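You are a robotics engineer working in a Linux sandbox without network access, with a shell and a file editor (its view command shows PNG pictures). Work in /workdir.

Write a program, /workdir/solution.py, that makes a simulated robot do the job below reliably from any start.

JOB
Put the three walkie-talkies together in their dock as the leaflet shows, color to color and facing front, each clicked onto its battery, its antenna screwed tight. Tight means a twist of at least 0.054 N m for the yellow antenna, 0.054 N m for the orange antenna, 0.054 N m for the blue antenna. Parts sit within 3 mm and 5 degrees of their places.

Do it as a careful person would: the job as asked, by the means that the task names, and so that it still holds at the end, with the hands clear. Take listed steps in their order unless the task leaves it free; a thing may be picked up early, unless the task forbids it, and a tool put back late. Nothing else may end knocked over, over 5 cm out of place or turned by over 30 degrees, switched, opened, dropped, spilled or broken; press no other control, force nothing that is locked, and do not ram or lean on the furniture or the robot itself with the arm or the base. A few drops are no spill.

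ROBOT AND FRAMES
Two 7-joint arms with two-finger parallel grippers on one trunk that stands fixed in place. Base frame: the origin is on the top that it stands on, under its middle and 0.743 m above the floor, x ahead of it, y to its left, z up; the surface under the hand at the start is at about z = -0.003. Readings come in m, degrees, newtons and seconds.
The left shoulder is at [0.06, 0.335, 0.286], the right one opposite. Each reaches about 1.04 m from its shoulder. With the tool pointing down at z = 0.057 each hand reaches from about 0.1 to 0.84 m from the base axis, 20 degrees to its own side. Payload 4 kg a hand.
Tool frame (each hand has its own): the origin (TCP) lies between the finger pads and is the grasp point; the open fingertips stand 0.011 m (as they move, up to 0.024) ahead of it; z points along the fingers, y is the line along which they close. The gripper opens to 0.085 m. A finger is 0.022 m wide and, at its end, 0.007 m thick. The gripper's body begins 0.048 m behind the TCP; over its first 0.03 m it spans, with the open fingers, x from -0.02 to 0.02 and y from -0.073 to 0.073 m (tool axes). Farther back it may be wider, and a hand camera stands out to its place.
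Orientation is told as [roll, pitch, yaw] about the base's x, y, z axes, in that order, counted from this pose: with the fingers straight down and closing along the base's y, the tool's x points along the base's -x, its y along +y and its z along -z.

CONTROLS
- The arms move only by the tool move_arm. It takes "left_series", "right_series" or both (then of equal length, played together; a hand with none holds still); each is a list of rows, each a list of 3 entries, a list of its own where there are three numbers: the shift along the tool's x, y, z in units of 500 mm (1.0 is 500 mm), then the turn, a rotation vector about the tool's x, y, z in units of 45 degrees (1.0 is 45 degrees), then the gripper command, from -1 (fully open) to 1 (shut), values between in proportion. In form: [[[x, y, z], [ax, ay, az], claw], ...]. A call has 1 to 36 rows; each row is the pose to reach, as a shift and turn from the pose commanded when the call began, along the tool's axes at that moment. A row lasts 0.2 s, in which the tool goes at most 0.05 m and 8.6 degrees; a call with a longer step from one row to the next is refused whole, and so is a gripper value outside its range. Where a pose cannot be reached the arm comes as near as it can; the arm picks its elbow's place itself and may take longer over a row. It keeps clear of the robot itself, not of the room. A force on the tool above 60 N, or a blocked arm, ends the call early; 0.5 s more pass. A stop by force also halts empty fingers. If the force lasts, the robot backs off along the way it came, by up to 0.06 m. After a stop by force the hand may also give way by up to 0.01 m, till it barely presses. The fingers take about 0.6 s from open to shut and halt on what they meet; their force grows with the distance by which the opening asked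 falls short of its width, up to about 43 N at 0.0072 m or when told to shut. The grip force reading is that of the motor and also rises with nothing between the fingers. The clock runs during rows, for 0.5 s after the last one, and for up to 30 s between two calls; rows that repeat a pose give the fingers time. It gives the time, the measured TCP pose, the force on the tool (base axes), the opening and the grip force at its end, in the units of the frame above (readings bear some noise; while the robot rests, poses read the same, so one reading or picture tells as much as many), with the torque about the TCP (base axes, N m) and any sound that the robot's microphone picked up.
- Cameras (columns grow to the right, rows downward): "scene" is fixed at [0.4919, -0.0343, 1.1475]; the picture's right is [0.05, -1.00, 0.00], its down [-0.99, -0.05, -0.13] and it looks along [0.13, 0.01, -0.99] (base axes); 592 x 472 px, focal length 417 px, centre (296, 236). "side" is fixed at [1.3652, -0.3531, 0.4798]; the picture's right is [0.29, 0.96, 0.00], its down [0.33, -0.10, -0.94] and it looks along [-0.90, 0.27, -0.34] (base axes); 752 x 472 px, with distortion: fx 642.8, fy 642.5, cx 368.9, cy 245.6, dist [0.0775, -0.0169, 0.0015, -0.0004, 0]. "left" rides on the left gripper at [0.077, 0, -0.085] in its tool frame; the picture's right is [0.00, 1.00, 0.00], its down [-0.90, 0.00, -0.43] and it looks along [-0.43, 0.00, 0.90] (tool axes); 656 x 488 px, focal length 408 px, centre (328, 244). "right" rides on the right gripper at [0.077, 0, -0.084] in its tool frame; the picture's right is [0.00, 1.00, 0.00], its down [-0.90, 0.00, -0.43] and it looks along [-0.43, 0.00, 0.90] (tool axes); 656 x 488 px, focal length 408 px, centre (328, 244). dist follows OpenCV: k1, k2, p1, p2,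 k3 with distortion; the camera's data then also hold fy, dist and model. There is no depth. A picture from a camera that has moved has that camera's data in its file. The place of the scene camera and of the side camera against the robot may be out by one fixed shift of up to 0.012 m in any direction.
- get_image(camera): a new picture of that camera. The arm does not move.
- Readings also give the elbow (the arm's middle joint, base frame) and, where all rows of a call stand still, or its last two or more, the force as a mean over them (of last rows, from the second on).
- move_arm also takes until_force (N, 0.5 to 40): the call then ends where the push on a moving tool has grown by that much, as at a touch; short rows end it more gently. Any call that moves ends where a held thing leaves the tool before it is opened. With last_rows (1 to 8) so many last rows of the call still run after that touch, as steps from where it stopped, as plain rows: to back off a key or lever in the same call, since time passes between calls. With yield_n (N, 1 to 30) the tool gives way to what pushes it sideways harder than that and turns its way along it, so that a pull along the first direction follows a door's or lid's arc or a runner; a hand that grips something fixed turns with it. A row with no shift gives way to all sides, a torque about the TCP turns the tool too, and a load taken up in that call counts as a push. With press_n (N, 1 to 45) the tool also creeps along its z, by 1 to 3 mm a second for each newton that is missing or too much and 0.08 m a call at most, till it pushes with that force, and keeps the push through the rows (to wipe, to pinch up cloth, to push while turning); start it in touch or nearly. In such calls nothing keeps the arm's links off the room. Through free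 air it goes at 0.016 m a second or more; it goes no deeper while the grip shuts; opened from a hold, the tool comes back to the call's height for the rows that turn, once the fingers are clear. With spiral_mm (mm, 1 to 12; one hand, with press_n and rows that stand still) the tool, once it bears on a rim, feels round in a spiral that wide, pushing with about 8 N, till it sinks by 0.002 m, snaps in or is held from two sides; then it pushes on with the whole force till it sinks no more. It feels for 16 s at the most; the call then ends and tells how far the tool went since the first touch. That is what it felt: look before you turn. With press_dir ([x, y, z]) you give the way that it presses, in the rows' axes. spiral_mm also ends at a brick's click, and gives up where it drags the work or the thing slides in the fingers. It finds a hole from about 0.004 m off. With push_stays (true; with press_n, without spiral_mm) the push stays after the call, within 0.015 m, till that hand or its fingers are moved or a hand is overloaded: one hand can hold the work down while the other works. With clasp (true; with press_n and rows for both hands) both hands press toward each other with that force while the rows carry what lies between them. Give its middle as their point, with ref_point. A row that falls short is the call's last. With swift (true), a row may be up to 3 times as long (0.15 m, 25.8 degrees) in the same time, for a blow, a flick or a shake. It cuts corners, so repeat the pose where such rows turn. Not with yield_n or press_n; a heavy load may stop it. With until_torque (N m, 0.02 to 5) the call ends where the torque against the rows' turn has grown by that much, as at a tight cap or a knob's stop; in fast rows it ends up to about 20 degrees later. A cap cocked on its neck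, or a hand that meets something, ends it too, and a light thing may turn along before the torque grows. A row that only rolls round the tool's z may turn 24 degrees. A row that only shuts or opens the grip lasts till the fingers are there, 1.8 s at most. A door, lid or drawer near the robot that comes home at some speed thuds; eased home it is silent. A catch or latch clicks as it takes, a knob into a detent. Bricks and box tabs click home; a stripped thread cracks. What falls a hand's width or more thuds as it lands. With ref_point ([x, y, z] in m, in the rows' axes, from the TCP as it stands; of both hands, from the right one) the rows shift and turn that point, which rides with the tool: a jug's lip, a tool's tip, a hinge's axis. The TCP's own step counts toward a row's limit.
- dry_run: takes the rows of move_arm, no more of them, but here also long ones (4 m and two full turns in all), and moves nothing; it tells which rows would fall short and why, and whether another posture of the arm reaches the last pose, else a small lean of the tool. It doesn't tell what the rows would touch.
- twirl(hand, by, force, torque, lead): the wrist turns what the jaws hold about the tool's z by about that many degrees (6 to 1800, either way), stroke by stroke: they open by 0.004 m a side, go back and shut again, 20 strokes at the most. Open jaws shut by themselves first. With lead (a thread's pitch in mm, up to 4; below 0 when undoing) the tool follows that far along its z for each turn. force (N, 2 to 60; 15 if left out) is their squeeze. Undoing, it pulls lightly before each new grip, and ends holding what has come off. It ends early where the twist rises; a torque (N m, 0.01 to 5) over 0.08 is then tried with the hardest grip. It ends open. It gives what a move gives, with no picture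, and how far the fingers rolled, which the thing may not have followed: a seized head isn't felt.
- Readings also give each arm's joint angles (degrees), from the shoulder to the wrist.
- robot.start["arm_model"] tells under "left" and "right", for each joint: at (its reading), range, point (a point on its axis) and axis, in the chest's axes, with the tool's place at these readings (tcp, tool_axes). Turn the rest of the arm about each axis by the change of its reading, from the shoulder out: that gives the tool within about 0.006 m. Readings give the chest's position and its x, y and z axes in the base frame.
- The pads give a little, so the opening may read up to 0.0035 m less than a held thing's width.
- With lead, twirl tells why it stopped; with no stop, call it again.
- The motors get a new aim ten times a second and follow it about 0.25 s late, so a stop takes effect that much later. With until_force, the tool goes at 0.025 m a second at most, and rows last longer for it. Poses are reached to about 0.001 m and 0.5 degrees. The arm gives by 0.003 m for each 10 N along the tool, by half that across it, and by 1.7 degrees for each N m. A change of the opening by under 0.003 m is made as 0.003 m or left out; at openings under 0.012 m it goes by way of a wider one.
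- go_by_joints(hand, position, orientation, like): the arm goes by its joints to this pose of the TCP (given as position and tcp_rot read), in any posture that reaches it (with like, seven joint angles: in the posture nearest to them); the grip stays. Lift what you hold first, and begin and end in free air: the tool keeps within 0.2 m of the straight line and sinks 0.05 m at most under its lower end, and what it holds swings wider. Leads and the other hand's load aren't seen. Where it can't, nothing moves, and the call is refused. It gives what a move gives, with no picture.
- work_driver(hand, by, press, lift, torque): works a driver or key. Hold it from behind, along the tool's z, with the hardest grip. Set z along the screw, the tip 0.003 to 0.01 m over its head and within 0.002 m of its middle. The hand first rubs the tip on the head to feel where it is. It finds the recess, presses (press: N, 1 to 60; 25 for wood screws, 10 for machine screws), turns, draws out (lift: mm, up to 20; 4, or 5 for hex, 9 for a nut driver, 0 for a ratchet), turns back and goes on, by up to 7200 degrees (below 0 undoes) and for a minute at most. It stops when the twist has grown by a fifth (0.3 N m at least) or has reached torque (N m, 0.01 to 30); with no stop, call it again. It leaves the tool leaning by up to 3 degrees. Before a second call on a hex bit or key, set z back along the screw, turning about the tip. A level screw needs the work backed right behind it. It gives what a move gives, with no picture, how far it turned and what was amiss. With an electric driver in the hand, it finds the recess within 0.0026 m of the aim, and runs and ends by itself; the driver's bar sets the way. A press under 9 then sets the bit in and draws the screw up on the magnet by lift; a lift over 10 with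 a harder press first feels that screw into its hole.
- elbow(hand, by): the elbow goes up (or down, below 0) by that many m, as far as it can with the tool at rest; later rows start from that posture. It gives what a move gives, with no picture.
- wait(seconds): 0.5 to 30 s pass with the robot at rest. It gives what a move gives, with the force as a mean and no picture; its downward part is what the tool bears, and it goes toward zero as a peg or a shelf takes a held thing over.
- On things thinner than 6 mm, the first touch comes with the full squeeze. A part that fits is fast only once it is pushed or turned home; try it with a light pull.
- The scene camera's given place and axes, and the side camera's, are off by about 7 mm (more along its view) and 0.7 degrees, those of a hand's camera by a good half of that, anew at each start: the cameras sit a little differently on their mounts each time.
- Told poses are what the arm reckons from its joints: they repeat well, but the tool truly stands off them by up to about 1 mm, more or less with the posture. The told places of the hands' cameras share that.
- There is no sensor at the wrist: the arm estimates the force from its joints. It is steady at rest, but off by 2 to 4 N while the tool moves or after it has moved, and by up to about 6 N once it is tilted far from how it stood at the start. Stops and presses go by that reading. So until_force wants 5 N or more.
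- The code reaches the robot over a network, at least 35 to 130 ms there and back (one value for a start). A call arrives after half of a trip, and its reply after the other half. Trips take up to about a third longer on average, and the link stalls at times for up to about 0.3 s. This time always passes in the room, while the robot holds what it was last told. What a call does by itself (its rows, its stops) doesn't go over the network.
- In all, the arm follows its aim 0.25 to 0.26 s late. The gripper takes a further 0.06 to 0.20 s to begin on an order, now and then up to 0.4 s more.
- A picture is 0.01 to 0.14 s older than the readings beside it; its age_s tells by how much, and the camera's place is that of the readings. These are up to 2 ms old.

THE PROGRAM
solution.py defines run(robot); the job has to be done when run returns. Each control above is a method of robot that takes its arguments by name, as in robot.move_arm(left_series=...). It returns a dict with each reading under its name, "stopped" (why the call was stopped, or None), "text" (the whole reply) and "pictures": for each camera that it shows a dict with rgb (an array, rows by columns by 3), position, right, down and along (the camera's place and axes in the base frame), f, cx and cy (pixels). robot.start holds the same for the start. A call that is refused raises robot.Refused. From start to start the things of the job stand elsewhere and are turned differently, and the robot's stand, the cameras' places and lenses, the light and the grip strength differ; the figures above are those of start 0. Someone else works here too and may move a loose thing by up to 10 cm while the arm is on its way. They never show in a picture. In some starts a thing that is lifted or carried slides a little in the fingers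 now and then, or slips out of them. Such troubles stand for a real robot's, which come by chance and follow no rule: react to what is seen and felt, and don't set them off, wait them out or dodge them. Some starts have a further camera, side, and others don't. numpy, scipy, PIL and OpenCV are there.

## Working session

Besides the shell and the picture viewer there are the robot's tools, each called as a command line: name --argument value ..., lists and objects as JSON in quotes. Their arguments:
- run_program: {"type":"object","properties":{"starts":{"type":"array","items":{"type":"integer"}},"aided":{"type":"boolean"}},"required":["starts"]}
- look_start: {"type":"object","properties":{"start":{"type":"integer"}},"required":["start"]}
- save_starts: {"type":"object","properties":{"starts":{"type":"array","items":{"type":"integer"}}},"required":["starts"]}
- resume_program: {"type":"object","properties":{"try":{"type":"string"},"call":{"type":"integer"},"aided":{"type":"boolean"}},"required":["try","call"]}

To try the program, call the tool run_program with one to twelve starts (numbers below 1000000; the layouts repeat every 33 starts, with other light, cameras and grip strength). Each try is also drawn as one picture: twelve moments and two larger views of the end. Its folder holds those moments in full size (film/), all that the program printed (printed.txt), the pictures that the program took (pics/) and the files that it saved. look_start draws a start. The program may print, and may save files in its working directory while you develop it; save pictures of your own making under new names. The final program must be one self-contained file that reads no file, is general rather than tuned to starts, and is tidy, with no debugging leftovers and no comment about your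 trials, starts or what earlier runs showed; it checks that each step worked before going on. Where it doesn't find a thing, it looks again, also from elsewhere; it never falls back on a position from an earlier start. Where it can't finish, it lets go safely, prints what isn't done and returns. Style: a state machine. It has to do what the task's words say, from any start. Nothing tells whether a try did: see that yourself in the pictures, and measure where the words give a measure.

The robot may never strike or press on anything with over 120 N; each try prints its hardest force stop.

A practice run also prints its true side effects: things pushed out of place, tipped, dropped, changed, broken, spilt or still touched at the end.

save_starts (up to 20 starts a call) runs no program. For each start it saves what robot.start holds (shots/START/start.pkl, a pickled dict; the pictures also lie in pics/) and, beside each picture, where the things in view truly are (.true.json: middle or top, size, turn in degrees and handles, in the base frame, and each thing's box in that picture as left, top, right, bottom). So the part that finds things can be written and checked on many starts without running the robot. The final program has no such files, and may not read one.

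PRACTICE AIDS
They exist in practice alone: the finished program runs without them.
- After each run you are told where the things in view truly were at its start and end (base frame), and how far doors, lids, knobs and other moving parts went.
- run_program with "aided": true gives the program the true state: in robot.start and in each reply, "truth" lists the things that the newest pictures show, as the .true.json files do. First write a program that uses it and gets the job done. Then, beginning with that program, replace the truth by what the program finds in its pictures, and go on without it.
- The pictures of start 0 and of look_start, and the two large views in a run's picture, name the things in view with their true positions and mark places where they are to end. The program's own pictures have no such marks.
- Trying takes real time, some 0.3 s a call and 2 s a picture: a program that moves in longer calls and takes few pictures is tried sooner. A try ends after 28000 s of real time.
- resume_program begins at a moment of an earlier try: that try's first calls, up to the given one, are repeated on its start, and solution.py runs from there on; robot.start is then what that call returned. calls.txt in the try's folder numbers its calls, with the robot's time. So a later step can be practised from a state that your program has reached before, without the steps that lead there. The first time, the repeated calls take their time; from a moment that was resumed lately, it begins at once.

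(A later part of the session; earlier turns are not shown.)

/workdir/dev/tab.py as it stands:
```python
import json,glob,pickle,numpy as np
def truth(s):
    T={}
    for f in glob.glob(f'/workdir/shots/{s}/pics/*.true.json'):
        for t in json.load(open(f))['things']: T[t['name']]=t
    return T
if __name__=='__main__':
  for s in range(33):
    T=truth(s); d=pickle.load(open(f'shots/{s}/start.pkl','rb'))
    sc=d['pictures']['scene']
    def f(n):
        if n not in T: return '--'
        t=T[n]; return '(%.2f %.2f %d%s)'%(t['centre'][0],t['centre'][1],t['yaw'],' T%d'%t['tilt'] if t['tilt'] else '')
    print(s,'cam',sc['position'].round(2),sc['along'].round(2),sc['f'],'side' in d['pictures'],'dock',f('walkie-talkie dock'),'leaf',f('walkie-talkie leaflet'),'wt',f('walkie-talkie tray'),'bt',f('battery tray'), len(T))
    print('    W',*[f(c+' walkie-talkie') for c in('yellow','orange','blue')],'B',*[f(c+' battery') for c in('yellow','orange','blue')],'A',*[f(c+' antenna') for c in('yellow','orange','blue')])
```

View /workdir/dev/m0.png

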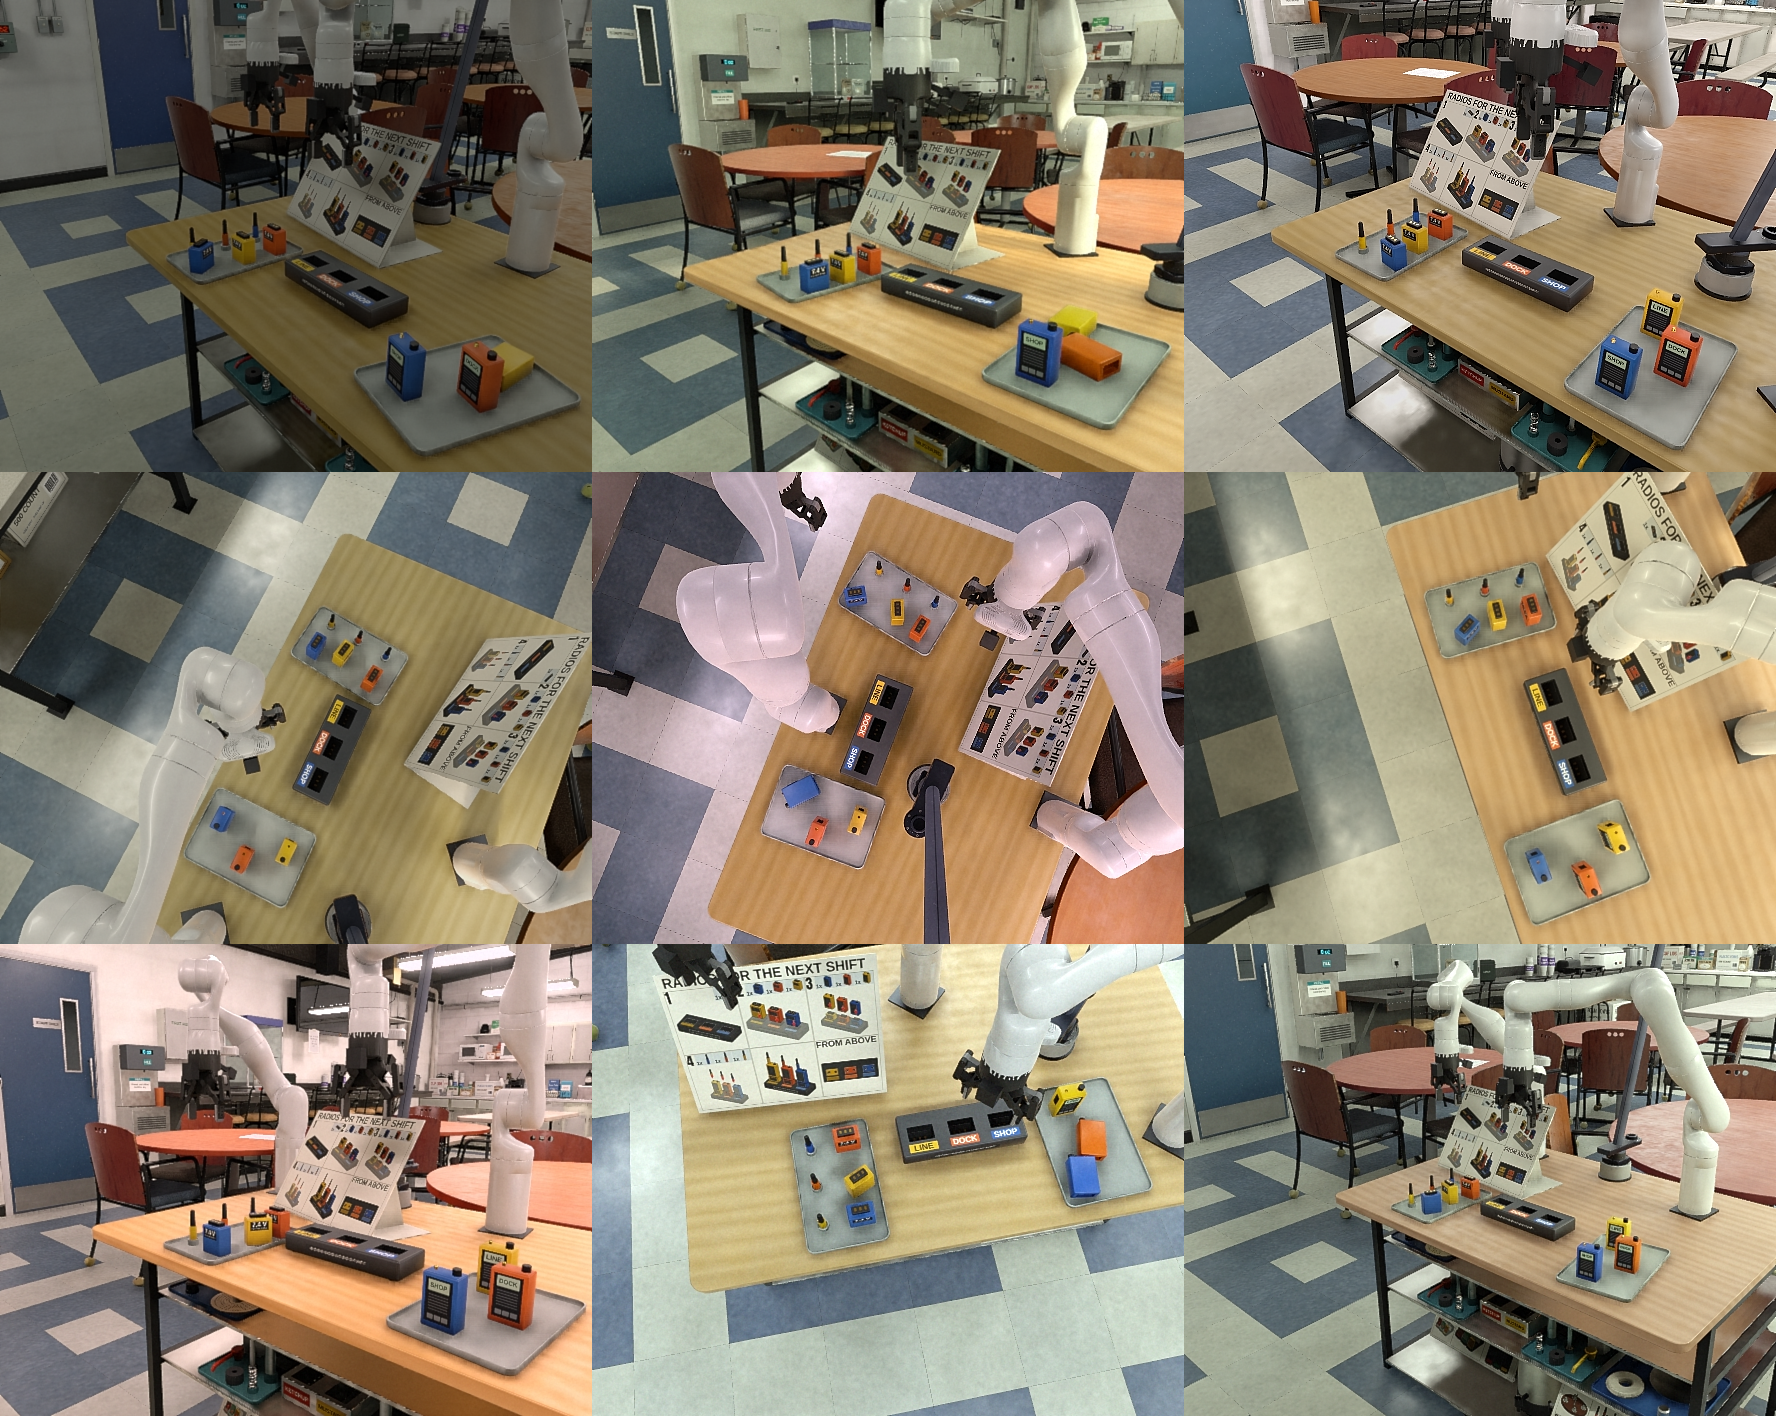

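```bash
cd /workdir; sed -i "s/'z',T\['walkie-talkie dock'\]\['foot_top_z'\],//" dev/tab.py; python3 dev/tab.py | tail -36
```

```text
15 cam [1.49 0.37 0.41] [-0.6  -0.73 -0.33] 413.7 True dock -- leaf (0.67 -0.58 87) wt -- bt -- 10
    W (0.95 -0.04 78) (1.06 -0.02 46 T90) (1.12 -0.08 78) B (0.99 -0.51 145) (0.92 -0.50 86) (1.09 -0.52 86) A (1.09 -0.60 86) (1.00 -0.59 86) (0.92 -0.58 86)
16 cam [0.83 0.16 1.08] [-0.28 -0.22 -0.93] 576.5 True dock (0.41 -0.06 131) leaf (0.39 -0.49 130) wt (0.28 0.18 133) bt (0.68 -0.27 123) 13
    W (0.24 0.10 133) (0.26 0.20 133) (0.37 0.22 133) B (0.68 -0.26 109) (0.59 -0.28 123) (0.73 -0.19 123) A (0.77 -0.26 123) (0.70 -0.30 123) (0.63 -0.35 123)
17 cam [0.88 0.08 1.05] [-0.27 -0.16 -0.95] 446.9 True dock (0.45 -0.04 135) leaf (0.43 -0.45 135) wt (0.26 0.21 122) bt -- 12
    W (0.19 0.16 -83 T90) (0.25 0.24 122) (0.35 0.23 122) B (0.68 -0.21 85) (0.61 -0.25 139) (0.75 -0.13 -4) A (0.78 -0.17 139) (0.73 -0.24 139) (0.67 -0.30 139)
18 cam [0.32 0.08 1.12] [ 0.19 -0.12 -0.97] 438.0 True dock (0.41 -0.07 140) leaf (0.44 -0.44 124) wt -- bt (0.69 -0.23 136) 12
    W (0.20 0.07 148) (0.19 0.17 148) (0.29 0.21 148) B (0.69 -0.21 10) (0.61 -0.26 136) (0.72 -0.14 136) A (0.78 -0.20 136) (0.72 -0.26 136) (0.67 -0.32 136)
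19 cam [1.47 1.02 0.58] [-0.64 -0.69 -0.34] 648.4 True dock (0.51 0.12 85) leaf (0.28 -0.23 90) wt -- bt (0.56 -0.17 82) 12
    W (0.46 0.42 18 T90) (0.57 0.47 -177 T90) (0.64 0.46 102) B (0.57 -0.13 82) (0.49 -0.12 82) (0.65 -0.16 139) A (0.64 -0.22 82) (0.56 -0.21 82) (0.47 -0.20 82)
20 cam [0.89 0.3  1.38] [-0.26 -0.24 -0.94] 648.4 True dock (0.44 -0.07 140) leaf (0.45 -0.46 141) wt (0.22 0.17 161) bt (0.71 -0.23 140) 13
    W (0.22 0.08 161) (0.23 0.15 57 T90) (0.28 0.24 161) B (0.68 -0.21 140) (0.64 -0.29 91) (0.74 -0.14 140) A (0.80 -0.19 140) (0.74 -0.26 140) (0.69 -0.32 140)
21 cam [ 0.63 -0.16  1.12] [-0.04 -0.06 -1.  ] 435.0 True dock (0.35 -0.11 131) leaf (0.33 -0.51 118) wt -- bt (0.61 -0.32 141) 12
    W (0.17 0.07 -47 T90) (0.20 0.17 32 T90) (0.27 0.21 135) B (0.57 -0.31 -145) (0.53 -0.36 141) (0.64 -0.23 141) A (0.70 -0.28 141) (0.64 -0.35 141) (0.59 -0.41 141)
22 cam [0.68 0.95 0.34] [-0.14 -0.96 -0.24] 489.3 True dock (0.42 -0.05 138) leaf (0.50 -0.45 123) wt (0.22 0.22 149) bt (0.69 -0.19 130) 13
    W (0.20 0.13 149) (0.19 0.23 149) (0.29 0.30 58 T90) B (0.67 -0.14 -41) (0.60 -0.22 130) (0.73 -0.11 130) A (0.78 -0.17 130) (0.72 -0.23 130) (0.65 -0.28 130)
23 cam [ 0.35 -0.    1.16] [ 0.15 -0.03 -0.99] 501.1 True dock (0.42 -0.08 136) leaf (0.33 -0.46 139) wt -- bt (0.63 -0.20 137) 12
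    W (0.23 0.07 147) (0.23 0.17 147) (0.32 0.20 138 T90) B (0.60 -0.18 137) (0.55 -0.24 137) (0.64 -0.12 89) A (0.72 -0.17 137) (0.66 -0.24 137) (0.60 -0.30 137)
24 cam [1.36 1.07 0.62] [-0.63 -0.69 -0.37] 648.4 True dock (0.45 0.16 89) leaf (0.21 -0.02 89) wt -- bt (0.50 -0.12 93) 12
    W (0.40 0.52 145 T90) (0.51 0.51 62) (0.56 0.42 -32 T90) B (0.49 -0.08 93) (0.41 -0.08 93) (0.58 -0.08 93) A (0.58 -0.16 93) (0.50 -0.16 93) (0.41 -0.16 93)
25 cam [0.86 0.18 1.08] [-0.22 -0.2  -0.95] 532.0 True dock (0.45 -0.02 135) leaf (0.48 -0.42 127) wt -- bt (0.70 -0.20 148) 12
    W (0.20 0.11 -42 T90) (0.22 0.23 121 T90) (0.33 0.24 140) B (0.70 -0.19 -4) (0.63 -0.25 148) (0.72 -0.11 148) A (0.79 -0.15 148) (0.74 -0.22 148) (0.70 -0.29 148)
26 cam [ 0.48 -0.07  1.11] [ 0.    0.07 -1.  ] 401.4 True dock (0.32 -0.02 138) leaf (0.41 -0.45 148) wt -- bt (0.55 -0.14 137) 12
    W (0.14 0.14 137) (0.16 0.22 -73 T90) (0.23 0.26 10 T90) B (0.52 -0.12 137) (0.46 -0.18 137) (0.58 -0.06 137) A (0.64 -0.11 137) (0.58 -0.17 137) (0.52 -0.24 137)
27 cam [ 1.38 -0.32  0.49] [-0.86  0.36 -0.35] 602.7 True dock (0.50 0.16 95) leaf (0.25 -0.20 104) wt -- bt (0.60 -0.15 90) 12
    W (0.44 0.41 108) (0.52 0.48 14 T90) (0.60 0.46 108) B (0.59 -0.11 -42) (0.51 -0.12 90) (0.68 -0.12 90) A (0.68 -0.20 90) (0.60 -0.20 90) (0.51 -0.20 90)
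28 cam [0.69 0.31 1.07] [-0.15 -0.38 -0.91] 541.4 True dock (0.43 0.00 132) leaf (0.51 -0.41 134) wt (0.27 0.27 129) bt -- 12
    W (0.22 0.19 129) (0.25 0.29 129) (0.35 0.29 129) B (0.67 -0.16 129) (0.59 -0.20 46) (0.73 -0.11 129) A (0.78 -0.17 129) (0.72 -0.22 129) (0.65 -0.28 129)
29 cam [0.75 0.02 1.07] [-0.17 -0.02 -0.98] 436.2 True dock (0.47 0.22 94) leaf (0.23 -0.06 98) wt -- bt (0.56 -0.09 88) 12
    W (0.41 0.48 92) (0.48 0.54 -60 T90) (0.58 0.49 92) B (0.56 -0.06 88) (0.48 -0.05 88) (0.65 -0.06 88) A (0.65 -0.14 88) (0.56 -0.14 88) (0.48 -0.13 88)
30 cam [ 0.8  -0.02  1.07] [-0.2   0.05 -0.98] 498.6 True dock (0.49 0.20 90) leaf (0.28 -0.05 82) wt -- bt (0.56 -0.06 89) 12
    W (0.49 0.52 126 T90) (0.58 0.53 19 T90) (0.65 0.51 94) B (0.55 -0.04 -174) (0.47 -0.02 89) (0.65 -0.03 89) A (0.64 -0.10 89) (0.56 -0.10 89) (0.47 -0.10 89)
31 cam [ 1.36 -0.01  0.51] [-0.89 -0.13 -0.43] 596.3 True dock (0.40 -0.07 131) leaf (0.36 -0.49 137) wt -- bt (0.65 -0.28 125) 12
    W (0.22 0.10 132) (0.25 0.18 22 T90) (0.33 0.23 98 T90) B (0.63 -0.25 125) (0.56 -0.30 125) (0.69 -0.20 125) A (0.74 -0.26 125) (0.67 -0.31 125) (0.60 -0.36 125)
32 cam [ 0.77 -0.4   1.04] [-0.3   0.19 -0.93] 547.6 True dock (0.53 -0.11 6) leaf (0.31 0.14 19) wt -- bt (0.24 -0.19 15) 12
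    W (0.84 0.02 -84 T90) (0.88 -0.08 84 T90) (0.83 -0.16 -1) B (0.28 -0.18 15) (0.22 -0.10 -112) (0.27 -0.25 128) A (0.22 -0.29 15) (0.20 -0.20 15) (0.17 -0.12 15)
```

View /workdir/dev/m1.png

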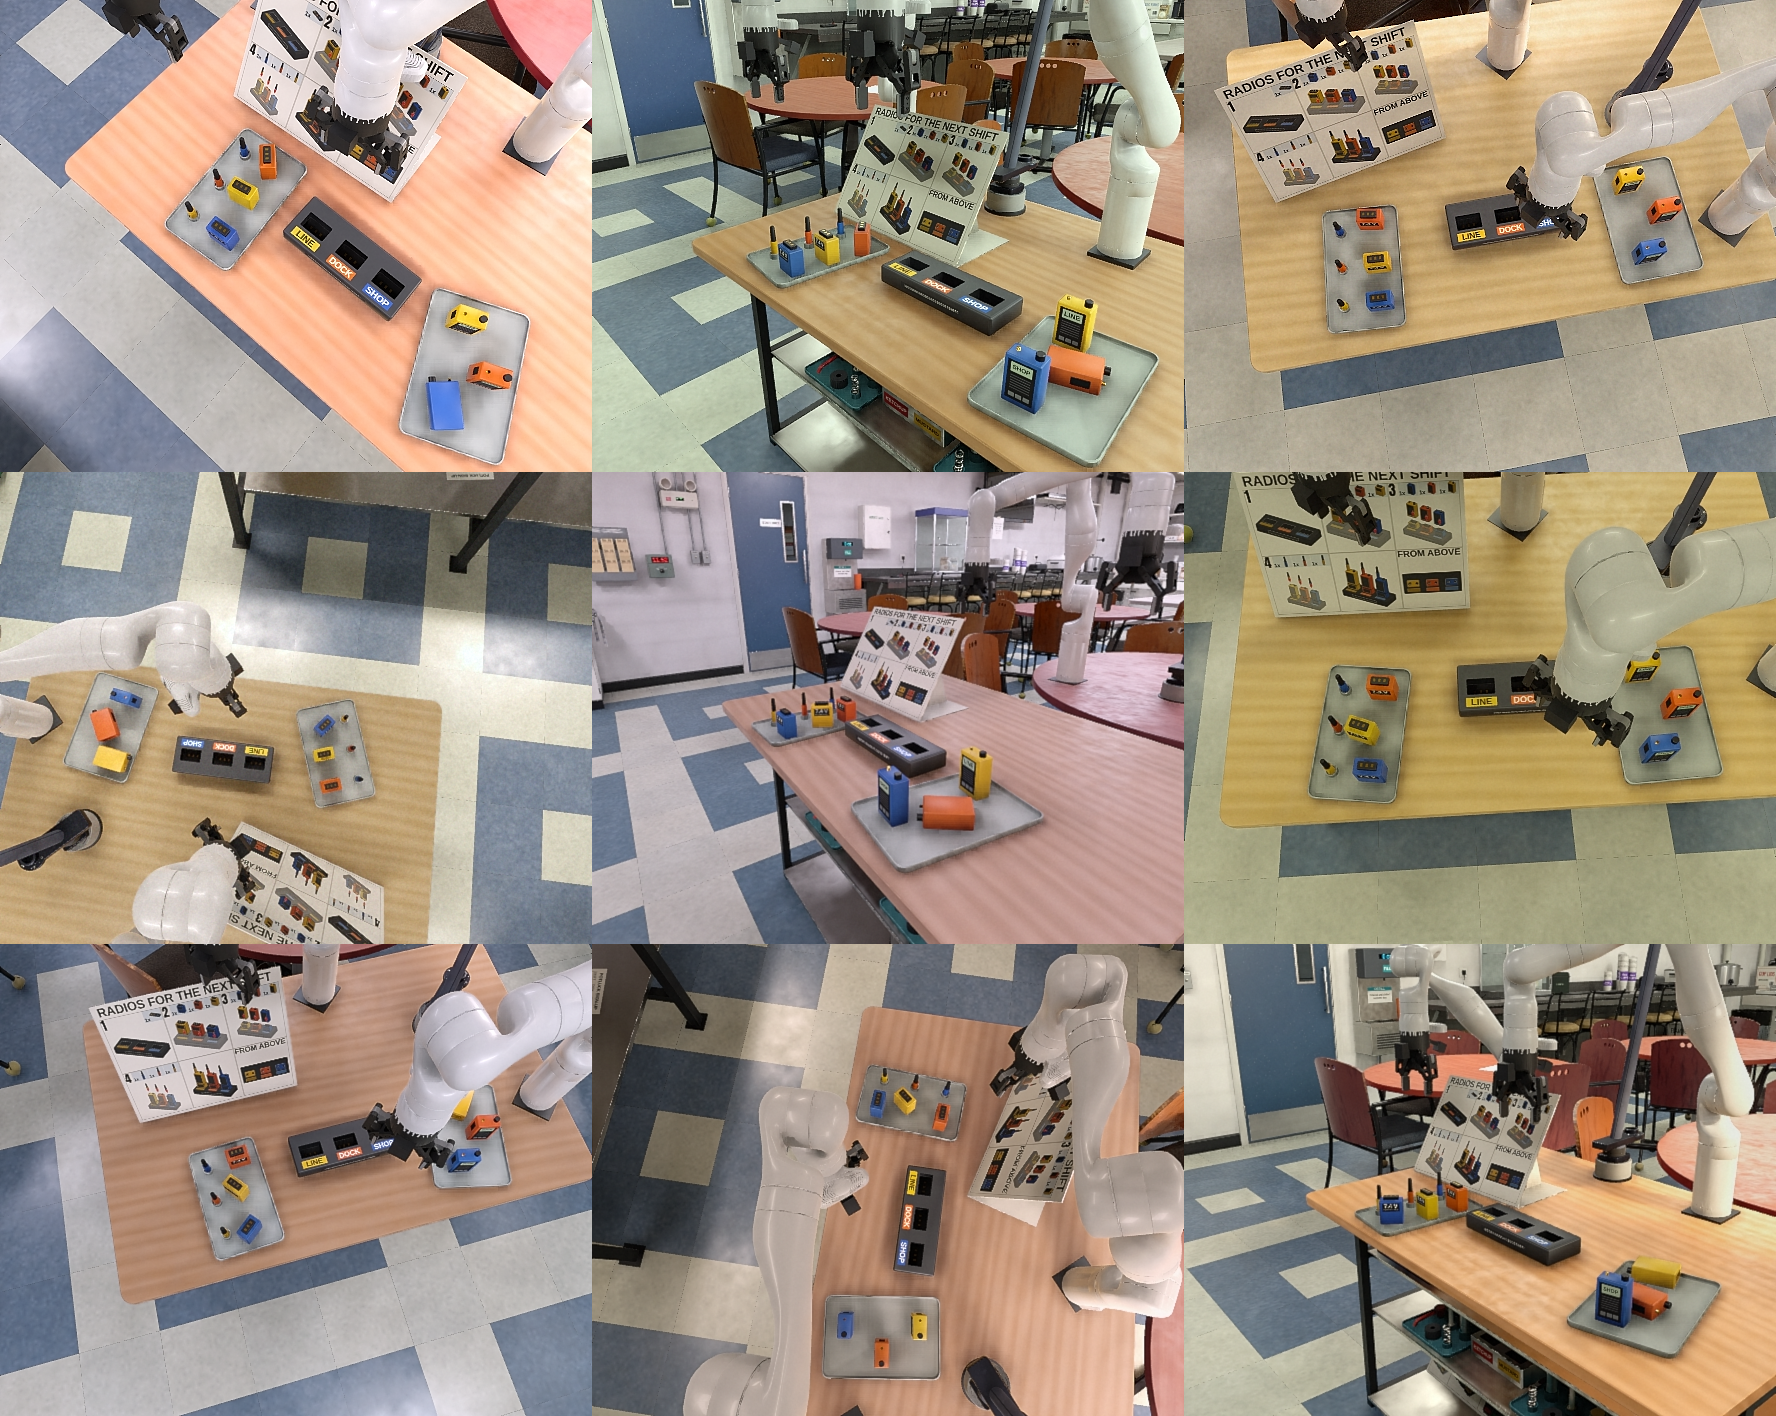

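```bash
cd /workdir; python3 - <<'E'
import pickle,numpy as np
for s in range(33):
    d=pickle.load(open(f'shots/{s}/start.pkl','rb'))
    m=d['arm_model']
    print(s,d['chest position'],np.round(d['chest axes'][0],2),m['left']['point'][0],m['right']['point'][0],d['left_position'],d['left_tcp_rot'],d['right_position'],d['right_tcp_rot'],list(d['pictures']), d['pictures']['left']['f'], d['pictures']['right']['f'],[ 'dist' in p for p in d['pictures'].values()])
from PIL import Image
W=Image.new('RGB',(592+752,472*3))
for i,s in enumerate((6,15,32)):
    W.paste(Image.open(f'shots/{s}/pics/000_scene.png'),(0,472*i))
    W.paste(Image.open(f'shots/{s}/pics/000_side.png'),(592,472*i))
W.save('dev/m.png')
E
```

```text
0 [0.0, 0.0001, 0.2858] [1. 0. 0.] [0.06, 0.33, -0.1283] [0.06, -0.33, -0.1283] [0.4391, 0.1358, 0.276] [0.0, 0.0, 0.0] [0.4637, -0.2834, 0.3368] [0.0, 0.0, 0.0] ['scene', 'right', 'left', 'side'] 408.3 408.3 [False, False, False, True]
1 [-0.0001, 0.0001, 0.2857] [1. 0. 0.] [0.06, 0.33, -0.1283] [0.06, -0.33, -0.1283] [0.4507, 0.0925, 0.3094] [0.1, 0.0, 0.1] [0.4635, -0.4162, 0.3511] [0.2, -0.1, 0.0] ['scene', 'right', 'left', 'side'] 408.3 408.3 [False, False, False, True]
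2 [0.0, -0.0002, 0.2858] [1. 0. 0.] [0.06, 0.33, -0.1283] [0.06, -0.33, -0.1283] [0.4487, 0.101, 0.2535] [0.0, 0.0, 0.1] [0.4194, -0.189, 0.2729] [0.0, 0.0, 0.0] ['scene', 'right', 'left', 'side'] 408.3 408.3 [False, False, False, True]
3 [-0.0, -0.0002, 0.2861] [ 1. -0.  0.] [0.06, 0.33, -0.1283] [0.06, -0.33, -0.1283] [0.5415, 0.0516, 0.283] [0.0, 0.0, 0.1] [0.4727, -0.3988, 0.2485] [0.0, 0.0, 0.0] ['scene', 'right', 'left', 'side'] 408.3 408.3 [False, False, False, True]
4 [-0.0, -0.0, 0.2858] [ 1. -0.  0.] [0.06, 0.33, -0.1283] [0.06, -0.33, -0.1283] [0.4536, 0.0763, 0.3398] [0.0, 0.0, 0.0] [0.395, -0.4185, 0.3238] [0.0, -0.1, 0.0] ['scene', 'right', 'left', 'side'] 408.3 408.3 [False, False, False, True]
5 [-0.0, 0.0, 0.2858] [ 1. -0.  0.] [0.06, 0.33, -0.1283] [0.06, -0.33, -0.1283] [0.4457, 0.1144, 0.3296] [0.0, -0.1, -0.1] [0.3113, -0.7217, 0.2971] [-0.1, -0.1, -0.1] ['scene', 'right', 'left', 'side'] 408.3 408.3 [False, False, False, True]
6 [-0.0001, -0.0001, 0.2859] [ 1. -0.  0.] [0.06, 0.33, -0.1283] [0.06, -0.33, -0.1283] [0.3843, 0.4948, 0.3067] [0.0, 0.1, -0.2] [0.3703, 0.0657, 0.3101] [0.1, 0.0, 0.0] ['scene', 'right', 'left', 'side'] 408.3 408.3 [False, False, False, True]
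7 [-0.0, 0.0001, 0.2857] [1. 0. 0.] [0.06, 0.33, -0.1283] [0.06, -0.33, -0.1283] [0.4485, 0.1002, 0.2531] [0.0, 0.0, 0.1] [0.4778, -0.2586, 0.2749] [-0.2, -0.1, -0.1] ['scene', 'right', 'left', 'side'] 408.3 408.3 [False, False, False, True]
8 [-0.0001, -0.0, 0.2858] [1. 0. 0.] [0.06, 0.33, -0.1283] [0.06, -0.33, -0.1283] [0.4345, 0.1508, 0.2842] [0.0, 0.0, 0.1] [0.4821, -0.2509, 0.2621] [0.1, -0.1, 0.0] ['scene', 'right', 'left', 'side'] 408.3 408.3 [False, False, False, True]
9 [-0.0, -0.0, 0.2858] [1. 0. 0.] [0.06, 0.33, -0.1283] [0.06, -0.33, -0.1283] [0.3767, 0.0009, 0.2565] [0.1, 0.0, 0.0] [0.4889, -0.4923, 0.3282] [-0.1, -0.1, 0.1] ['scene', 'right', 'left', 'side'] 408.3 408.3 [False, False, False, True]
10 [-0.0001, -0.0002, 0.2857] [1. 0. 0.] [0.06, 0.33, -0.1283] [0.06, -0.33, -0.1283] [0.5375, 0.0794, 0.3127] [-0.1, -0.2, 0.0] [0.4265, -0.337, 0.2744] [0.0, -0.1, 0.0] ['scene', 'right', 'left', 'side'] 408.3 408.3 [False, False, False, True]
11 [0.0001, -0.0, 0.2859] [1. 0. 0.] [0.06, 0.33, -0.1283] [0.06, -0.33, -0.1283] [0.4516, 0.0849, 0.3253] [0.0, 0.0, -0.1] [0.4469, -0.3097, 0.2741] [0.0, -0.1, 0.1] ['scene', 'right', 'left', 'side'] 408.3 408.3 [False, False, False, True]
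12 [0.0001, -0.0001, 0.2859] [1. 0. 0.] [0.06, 0.33, -0.1283] [0.06, -0.33, -0.1283] [0.5402, 0.0655, 0.3524] [-0.1, -0.2, 0.1] [0.4646, -0.3749, 0.3069] [0.0, 0.0, 0.0] ['scene', 'right', 'left', 'side'] 408.3 408.3 [False, False, False, True]
13 [0.0, -0.0001, 0.2857] [1. 0. 0.] [0.06, 0.33, -0.1283] [0.06, -0.33, -0.1283] [0.4575, 0.0487, 0.3627] [0.0, 0.0, 0.1] [0.448, -0.4383, 0.3605] [0.1, -0.1, 0.1] ['scene', 'right', 'left', 'side'] 408.3 408.3 [False, False, False, True]
14 [0.0001, -0.0, 0.2859] [ 1. -0.  0.] [0.06, 0.33, -0.1283] [0.06, -0.33, -0.1283] [0.5435, -0.0056, 0.3105] [0.0, 0.0, 0.0] [0.3703, -0.2719, 0.3436] [0.0, 0.0, 0.0] ['scene', 'right', 'left', 'side'] 408.3 408.3 [False, False, False, True]
15 [0.0, -0.0, 0.2857] [1. 0. 0.] [0.06, 0.33, -0.1283] [0.06, -0.33, -0.1283] [0.5432, 0.0145, 0.3143] [0.0, 0.0, 0.0] [0.4336, -0.4876, 0.2569] [0.0, 0.0, 0.0] ['scene', 'right', 'left', 'side'] 408.3 408.3 [False, False, False, True]
16 [-0.0, 0.0, 0.2859] [1. 0. 0.] [0.06, 0.33, -0.1283] [0.06, -0.33, -0.1283] [0.5373, 0.0826, 0.3539] [0.0, -0.1, 0.2] [0.4673, -0.4112, 0.3106] [0.0, 0.0, 0.1] ['scene', 'right', 'left', 'side'] 408.3 408.3 [False, False, False, True]
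17 [0.0, -0.0, 0.2861] [1. 0. 0.] [0.06, 0.33, -0.1283] [0.06, -0.33, -0.1283] [0.5367, 0.0821, 0.3222] [0.0, 0.0, 0.0] [0.4104, -0.3562, 0.3399] [0.0, -0.1, -0.1] ['scene', 'right', 'left', 'side'] 408.3 408.3 [False, False, False, True]
18 [-0.0, 0.0001, 0.2858] [ 1. -0.  0.] [0.06, 0.33, -0.1283] [0.06, -0.33, -0.1283] [0.5391, 0.0684, 0.3113] [-0.1, 0.0, 0.0] [0.5295, -0.3651, 0.2761] [0.1, 0.1, -0.3] ['scene', 'right', 'left', 'side'] 408.3 408.3 [False, False, False, True]
19 [0.0001, 0.0002, 0.2859] [ 1. -0.  0.] [0.06, 0.33, -0.1283] [0.06, -0.33, -0.1283] [0.4567, 0.0605, 0.2571] [0.0, 0.0, 0.1] [0.4473, -0.31, 0.2657] [-0.1, -0.2, 0.0] ['scene', 'right', 'left', 'side'] 408.3 408.3 [False, False, False, True]
20 [0.0001, -0.0002, 0.2857] [ 1. -0.  0.] [0.06, 0.33, -0.1283] [0.06, -0.33, -0.1283] [0.4559, 0.0609, 0.262] [0.0, 0.0, 0.0] [0.5369, -0.3847, 0.2802] [0.0, 0.0, 0.0] ['scene', 'right', 'left', 'side'] 408.3 408.3 [False, False, False, True]
21 [0.0002, -0.0001, 0.2857] [ 1. -0.  0.] [0.06, 0.33, -0.1283] [0.06, -0.33, -0.1283] [0.5431, 0.0135, 0.2856] [0.0, 0.1, -0.1] [0.437, -0.6132, 0.2873] [-0.1, 0.0, 0.0] ['scene', 'right', 'left', 'side'] 408.3 408.3 [False, False, False, True]
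22 [0.0, -0.0001, 0.2858] [ 1. -0.  0.] [0.06, 0.33, -0.1283] [0.06, -0.33, -0.1283] [0.4578, 0.0425, 0.2596] [0.0, 0.0, 0.0] [0.4603, -0.2891, 0.3253] [0.0, 0.0, -0.1] ['scene', 'right', 'left', 'side'] 408.3 408.3 [False, False, False, True]
23 [0.0003, -0.0001, 0.2859] [1. 0. 0.] [0.06, 0.33, -0.1283] [0.06, -0.33, -0.1283] [0.5403, 0.0595, 0.3379] [0.0, 0.0, 0.1] [0.2388, -0.6305, 0.3528] [0.0, 0.0, -0.1] ['scene', 'right', 'left', 'side'] 408.3 408.3 [False, False, False, True]
24 [0.0, 0.0001, 0.2856] [ 1. -0.  0.] [0.06, 0.33, -0.1283] [0.06, -0.33, -0.1283] [0.4435, 0.1234, 0.3126] [0.0, 0.0, 0.1] [0.479, -0.2562, 0.3033] [0.0, 0.0, 0.0] ['scene', 'right', 'left', 'side'] 408.3 408.3 [False, False, False, True]
25 [-0.0001, 0.0, 0.2859] [ 1. -0.  0.] [0.06, 0.33, -0.1283] [0.06, -0.33, -0.1283] [0.5392, 0.0708, 0.3372] [0.0, 0.0, 0.0] [0.552, -0.3979, 0.2668] [0.0, 0.0, 0.0] ['scene', 'right', 'left', 'side'] 408.3 408.3 [False, False, False, True]
26 [0.0, 0.0, 0.2857] [ 1. -0.  0.] [0.06, 0.33, -0.1283] [0.06, -0.33, -0.1283] [0.5371, 0.0843, 0.3075] [0.0, -0.1, 0.0] [0.46, -0.2901, 0.266] [0.0, -0.1, -0.1] ['scene', 'right', 'left', 'side'] 408.3 408.3 [False, False, False, True]
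27 [-0.0001, 0.0001, 0.2859] [1. 0. 0.] [0.06, 0.33, -0.1283] [0.06, -0.33, -0.1283] [0.4494, 0.0959, 0.2783] [0.0, 0.0, 0.0] [0.4534, -0.3002, 0.323] [0.1, -0.1, -0.1] ['scene', 'right', 'left', 'side'] 408.3 408.3 [False, False, False, True]
28 [0.0, -0.0002, 0.2859] [ 1. -0.  0.] [0.06, 0.33, -0.1283] [0.06, -0.33, -0.1283] [0.4452, 0.1141, 0.2991] [0.0, 0.0, 0.0] [0.3718, -0.2705, 0.3338] [0.0, 0.0, 0.0] ['scene', 'right', 'left', 'side'] 408.3 408.3 [False, False, False, True]
29 [-0.0002, -0.0002, 0.2857] [1. 0. 0.] [0.06, 0.33, -0.1283] [0.06, -0.33, -0.1283] [0.4345, 0.1505, 0.3141] [-0.1, 0.0, 0.1] [0.4712, -0.2715, 0.3334] [0.1, -0.1, 0.0] ['scene', 'right', 'left', 'side'] 408.3 408.3 [False, False, False, True]
30 [-0.0, 0.0002, 0.2859] [ 1. -0.  0.] [0.06, 0.33, -0.1283] [0.06, -0.33, -0.1283] [0.4315, 0.1582, 0.3462] [0.0, 0.1, 0.0] [0.4878, -0.2405, 0.2557] [-0.1, -0.2, 0.4] ['scene', 'right', 'left', 'side'] 408.3 408.3 [False, False, False, True]
31 [-0.0001, 0.0001, 0.2859] [1. 0. 0.] [0.06, 0.33, -0.1283] [0.06, -0.33, -0.1283] [0.542, -0.0363, 0.3217] [0.0, 0.0, 0.0] [0.4476, -0.4144, 0.2655] [0.1, -0.1, 0.1] ['scene', 'right', 'left', 'side'] 408.3 408.3 [False, False, False, True]
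32 [-0.0, -0.0001, 0.2859] [ 1. -0.  0.] [0.06, 0.33, -0.1283] [0.06, -0.33, -0.1283] [0.373, -0.0487, 0.3275] [0.0, 0.0, -0.1] [0.469, -0.5988, 0.2975] [-0.1, 0.0, -0.2] ['scene', 'right', 'left', 'side'] 408.3 408.3 [False, False, False, True]
```

View /workdir/dev/m.png

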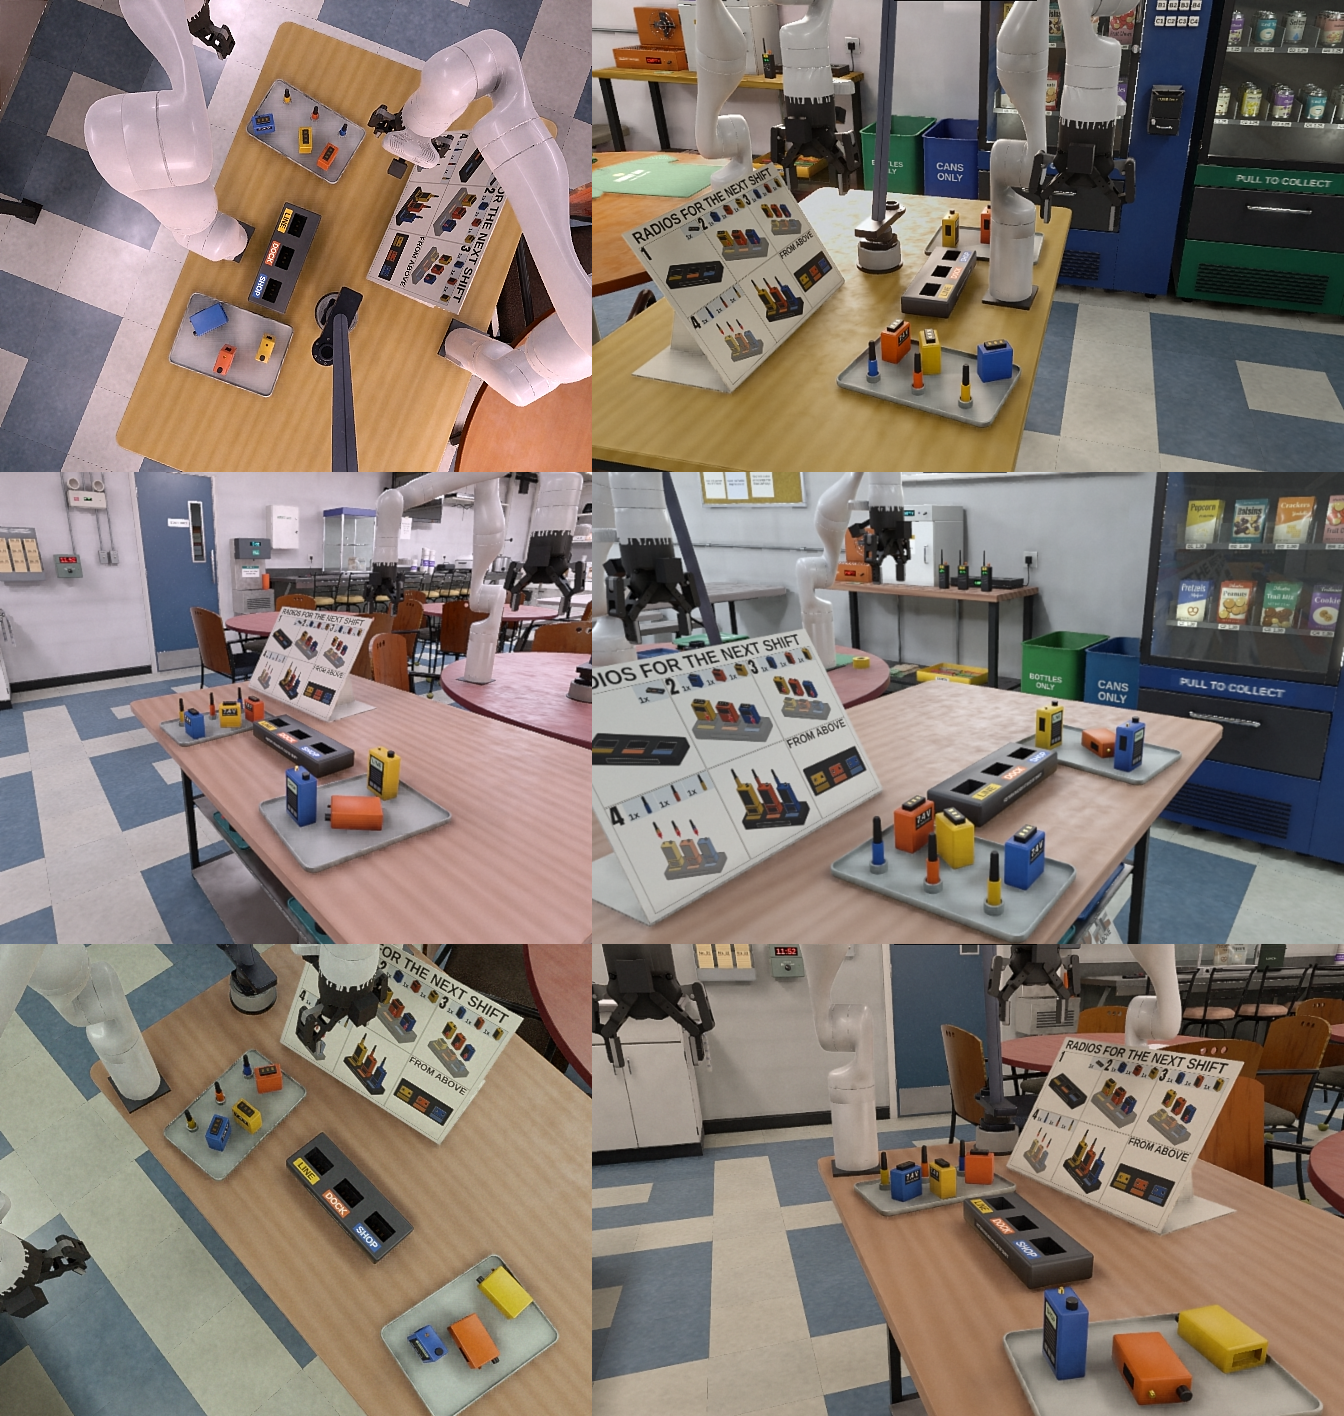

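```bash
cd /workdir
cat > dev/base.py <<'E'
import numpy as np, pickle, time
from scipy.spatial.transform import Rotation as Rot
R0=np.diag([-1.,1,-1])
def rpy2R(r): return Rot.from_euler('xyz',r,degrees=True).as_matrix()@R0
def R2rpy(R): return Rot.from_matrix(R@R0).as_euler('xyz',degrees=True)
class B:
    def __init__(s,robot):
        s.r=robot; s.last=robot.start; s.claw={'left':-1,'right':-1}; s.n=0; s.T={}; s.note(robot.start)
    def note(s,o):
        s.last=o
        for t in o.get('truth',[]) or []: s.T[t['name']]=t
        return o
    def pose(s,h): return np.array(s.last[h+'_position']),rpy2R(s.last[h+'_tcp_rot'])
    def move(s,h,p=None,R=None,claw=None,step=0.04,hold=1,**kw):
        while True:
            p0,Ra=s.pose(h)
            if p is None: p=p0
            if R is None: R=Ra
            if claw is not None: s.claw[h]=claw
            d=Ra.T@(np.array(p)-p0); w=np.degrees(Rot.from_matrix(Ra.T@R).as_rotvec())
            n=max(1,int(np.ceil(max(np.linalg.norm(d)/step,np.linalg.norm(w)/8))))
            m=min(n,36-hold)
            rows=[[(d*i/n/0.5).tolist(),(w*i/n/45).tolist(),s.claw[h]] for i in range(1,m+1)]
            rows+=[rows[-1]]*hold
            o=s.note(s.r.move_arm(**{h+'_series':rows},**kw))
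            if m==n or o['stopped']: return o
    def snap(s,h,tag=''):
        o=s.r.get_image(camera=h)
        for t in o.get('truth',[]) or []: s.T[t['name']]=t
        pic=dict(o['pictures'][h]); 
        pickle.dump(dict(pic=pic,read={k:v for k,v in s.last.items() if k not in('pictures','truth')},T=dict(s.T),cam=h),open(f'snap{s.n:03d}_{h}{tag}.pkl','wb')); s.n+=1
        return o
E
cat dev/base.py > solution.py; cat >> solution.py <<'E'
def run(robot):
    b=B(robot)
    print([a for a in dir(robot) if not a.startswith('_')])
    print(robot.start['truth'])
    t=time.time()
    o=b.move('left',[0.33,0.25,0.30],rpy2R([0,0,0])); print(time.time()-t,o['text'],list(o),list(o['pictures']),type(o['pictures']))
    t=time.time(); o=b.snap('left'); print(time.time()-t,o['text'],list(o))
    o=robot.dry_run(left_series=[[[-1.5,0,0],[0,0,0],-1]]); print(o)
    o=robot.dry_run(left_series=[[[0,0,0],[0,0,-3],-1]]); print(o)
    o=robot.dry_run(left_series=[[[0,0,0],[0,0,3],-1]]); print(o)
    for p,r in (([0.25,0.2,0.2],[0,0,0]),([0.2,0.15,0.12],[0,0,0]),([0.287,0.266,0.13],[0,0,56]),([0.25,0.2,0.2],[0,0,120])):
        o=b.move('left',p,rpy2R(r)); print(o['text']); b.snap('left')
    b.move('left',[0.35,0.45,0.3],rpy2R([0,0,60]))
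    for p,r in (([0.45,-0.1,0.34],[0,0,0]),([0.40,0.02,0.2],[0,0,46]),([0.40,0.02,0.08],[0,0,46]),([0.40,0.02,0.2],[0,0,-44]),([0.40,0.02,0.2],[0,0,-134]),([0.40,0.02,0.08],[0,0,-134]),([0.5,-0.1,0.2],[0,0,-134]),([0.58,-0.2,0.25],[0,-30,-134]),([0.6,-0.092,0.2],[0,0,-137]),([0.6,-0.092,0.11],[0,0,-137]),([0.654,-0.15,0.11],[0,0,-137])):
        o=b.move('right',p,rpy2R(r)); print(o['stopped'],o['right_position'],o['right_tcp_rot'],o['right_joint angles'],o['time_s']); b.snap('right')
E
```

```text
(no output)
```

run_program --starts '[0]' --aided true

```text
start 0: the program ran to its end; ended at 38 s after 36 calls; force stops 0; side effects: none; picture: runs/004_start0/film.png
truly, at the start (base frame, m): yellow battery middle [0.6, -0.092, 0.034], turned 133.0 degrees; orange battery middle [0.537, -0.149, 0.034], turned 133.0 degrees; blue battery middle [0.673, -0.061, 0.034], turned -50.0 degrees; yellow walkie-talkie middle [0.199, 0.109, 0.017], turned -125.0 degrees; yellow antenna middle [0.716, -0.093, 0.039], turned 133.0 degrees; orange walkie-talkie middle [0.201, 0.208, 0.017], turned 60.0 degrees; orange antenna middle [0.654, -0.15, 0.039], turned 133.0 degrees; blue walkie-talkie middle [0.287, 0.266, 0.047], turned 146.0 degrees; blue antenna middle [0.591, -0.208, 0.039], turned 133.0 degrees; walkie-talkie dock middle [0.402, 0.023, 0.018], turned 136.0 degrees; walkie-talkie leaflet middle [0.471, -0.409, 0.13], turned 128.0 degrees; walkie-talkie tray middle [0.214, 0.213, 0.003], turned 146.0 degrees; battery tray middle [0.623, -0.117, 0.005], turned 133.0 degrees
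truly, at the end (base frame, m): yellow battery middle [0.6, -0.092, 0.034], turned 133.0 degrees; orange battery middle [0.537, -0.149, 0.034], turned 133.0 degrees; blue battery middle [0.673, -0.061, 0.034], turned -50.0 degrees; yellow walkie-talkie middle [0.199, 0.109, 0.017], turned -125.0 degrees; yellow antenna middle [0.716, -0.093, 0.039], turned 133.0 degrees; orange walkie-talkie middle [0.201, 0.208, 0.017], turned 60.0 degrees; orange antenna middle [0.654, -0.15, 0.039], turned 133.0 degrees; blue walkie-talkie middle [0.287, 0.266, 0.047], turned 146.0 degrees; blue antenna middle [0.591, -0.208, 0.039], turned 133.0 degrees; battery tray middle [0.623, -0.117, 0.005], turned 133.0 degrees; walkie-talkie leaflet middle [0.471, -0.409, 0.13], turned 128.0 degrees; walkie-talkie dock middle [0.402, 0.023, 0.018], turned 136.0 degrees; walkie-talkie tray middle [0.214, 0.213, 0.003], turned 146.0 degrees
tact_force: [-2.0, 0.8, 1.1]
left_moment: [-0.24, -0.19, 0.16]
left_opening: 0.0853
left_grip_force: 0.0
left_joint angles: [-1.8, 9.7, -18.9, 137.4, 5.3, 33.7, 102.6]
left_elbow: [0.1289, 0.3379, 0.7008]
right_position: [0.4637, -0.2833, 0.3368]
right_tcp_rot: [0.0, 0.0, 0.0]
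right_contact_force: [0.1, 0.0, -0.4]
right_moment: [0.03, -0.04, -0.01]
right_opening: 0.0853
right_grip_force: 0.1
right_joint angles: [-40.6, 31.4, -78.8, 84.3, 30.8, 89.0, 143.0]
right_elbow: [0.2158, -0.477, 0.6478]
left joints allow a turn about the tool's z of: [170.0, -360.0]
chest position: [0.0, 0.0001, 0.2858]
chest axes: [[1.0, 0.0, 0.0], [0.0, 1.0, 0.0], [0.0, 0.0, 1.0]]
time_s: 10.7
left_position: [0.2496, 0.199, 0.2002]
left_tcp_rot: [-0.6, -0.3, 119.9]
left_contact_force: [0.0, -0.5, 0.6]
left_moment: [0.09, 0.04, 0.06]
left_opening: 0.0853
left_grip_force: 0.1
left_joint angles: [11.8, -1.5, -22.6, 130.1, 0.1, 51.3, 25.6]
left_elbow: [0.048, 0.338, 0.7059]
right_position: [0.4637, -0.2834, 0.3367]
right_tcp_rot: [0.0, 0.0, 0.0]
right_contact_force: [0.0, -0.1, -0.4]
right_moment: [0.03, -0.05, -0.01]
right_opening: 0.0853
right_grip_force: 0.1
right_joint angles: [-40.6, 31.4, -78.8, 84.3, 30.8, 89.0, 143.0]
right_elbow: [0.2158, -0.477, 0.6478]
left joints allow a turn about the tool's z of: [150.0, -200.0]
chest position: [0.0, 0.0001, 0.2858]
chest axes: [[1.0, 0.0, 0.0], [0.0, 1.0, 0.0], [0.0, 0.0, 1.0]]
None [0.4498, -0.0998, 0.34] [0.0, 0.0, 0.0] [-7.2, 33.8, -69.3, 75.1, 31.4, 91.3, 122.4] 15.9
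None [0.4002, 0.0201, 0.1998] [-0.3, -0.1, 46.1] [9.6, 49.0, -71.2, 85.9, 47.1, 78.9, 142.0] 18.1
None [0.3994, 0.0199, 0.0803] [0.2, -0.1, 46.0] [11.3, 58.0, -64.2, 94.6, 56.7, 65.6, 135.0] 19.6
None [0.4005, 0.0207, 0.2001] [0.1, 0.1, -44.1] [16.2, 39.4, -51.1, 86.0, 31.6, 69.8, 64.0] 23.0
None [0.4004, 0.0197, 0.1997] [0.1, -0.5, -134.3] [29.0, 32.8, -27.0, 86.0, 15.7, 65.4, -13.2] 26.4
None [0.4, 0.0202, 0.0797] [0.0, 0.3, -133.7] [30.7, 41.9, -24.0, 95.5, 21.8, 47.0, -17.9] 28.0
None [0.5004, -0.1004, 0.2007] [0.0, -0.1, -134.1] [10.6, 33.7, -27.6, 84.5, 16.4, 65.9, 4.9] 29.9
None [0.5789, -0.1999, 0.2484] [-0.1, -29.8, -133.8] [25.7, 57.9, 19.4, 31.4, 0.1, 117.4, 34.8] 32.7
None [0.6011, -0.0914, 0.201] [-0.1, -0.3, -137.2] [30.2, 43.6, 14.0, 61.8, -9.8, 76.0, 25.3] 34.5
None [0.5997, -0.092, 0.11] [0.2, 0.2, -136.7] [30.8, 48.1, 14.1, 70.9, -11.6, 62.2, 27.4] 36.2
None [0.6544, -0.1505, 0.1097] [0.0, -0.1, -137.2] [22.7, 52.4, 13.5, 61.4, -11.6, 67.5, 33.0] 37.6
```

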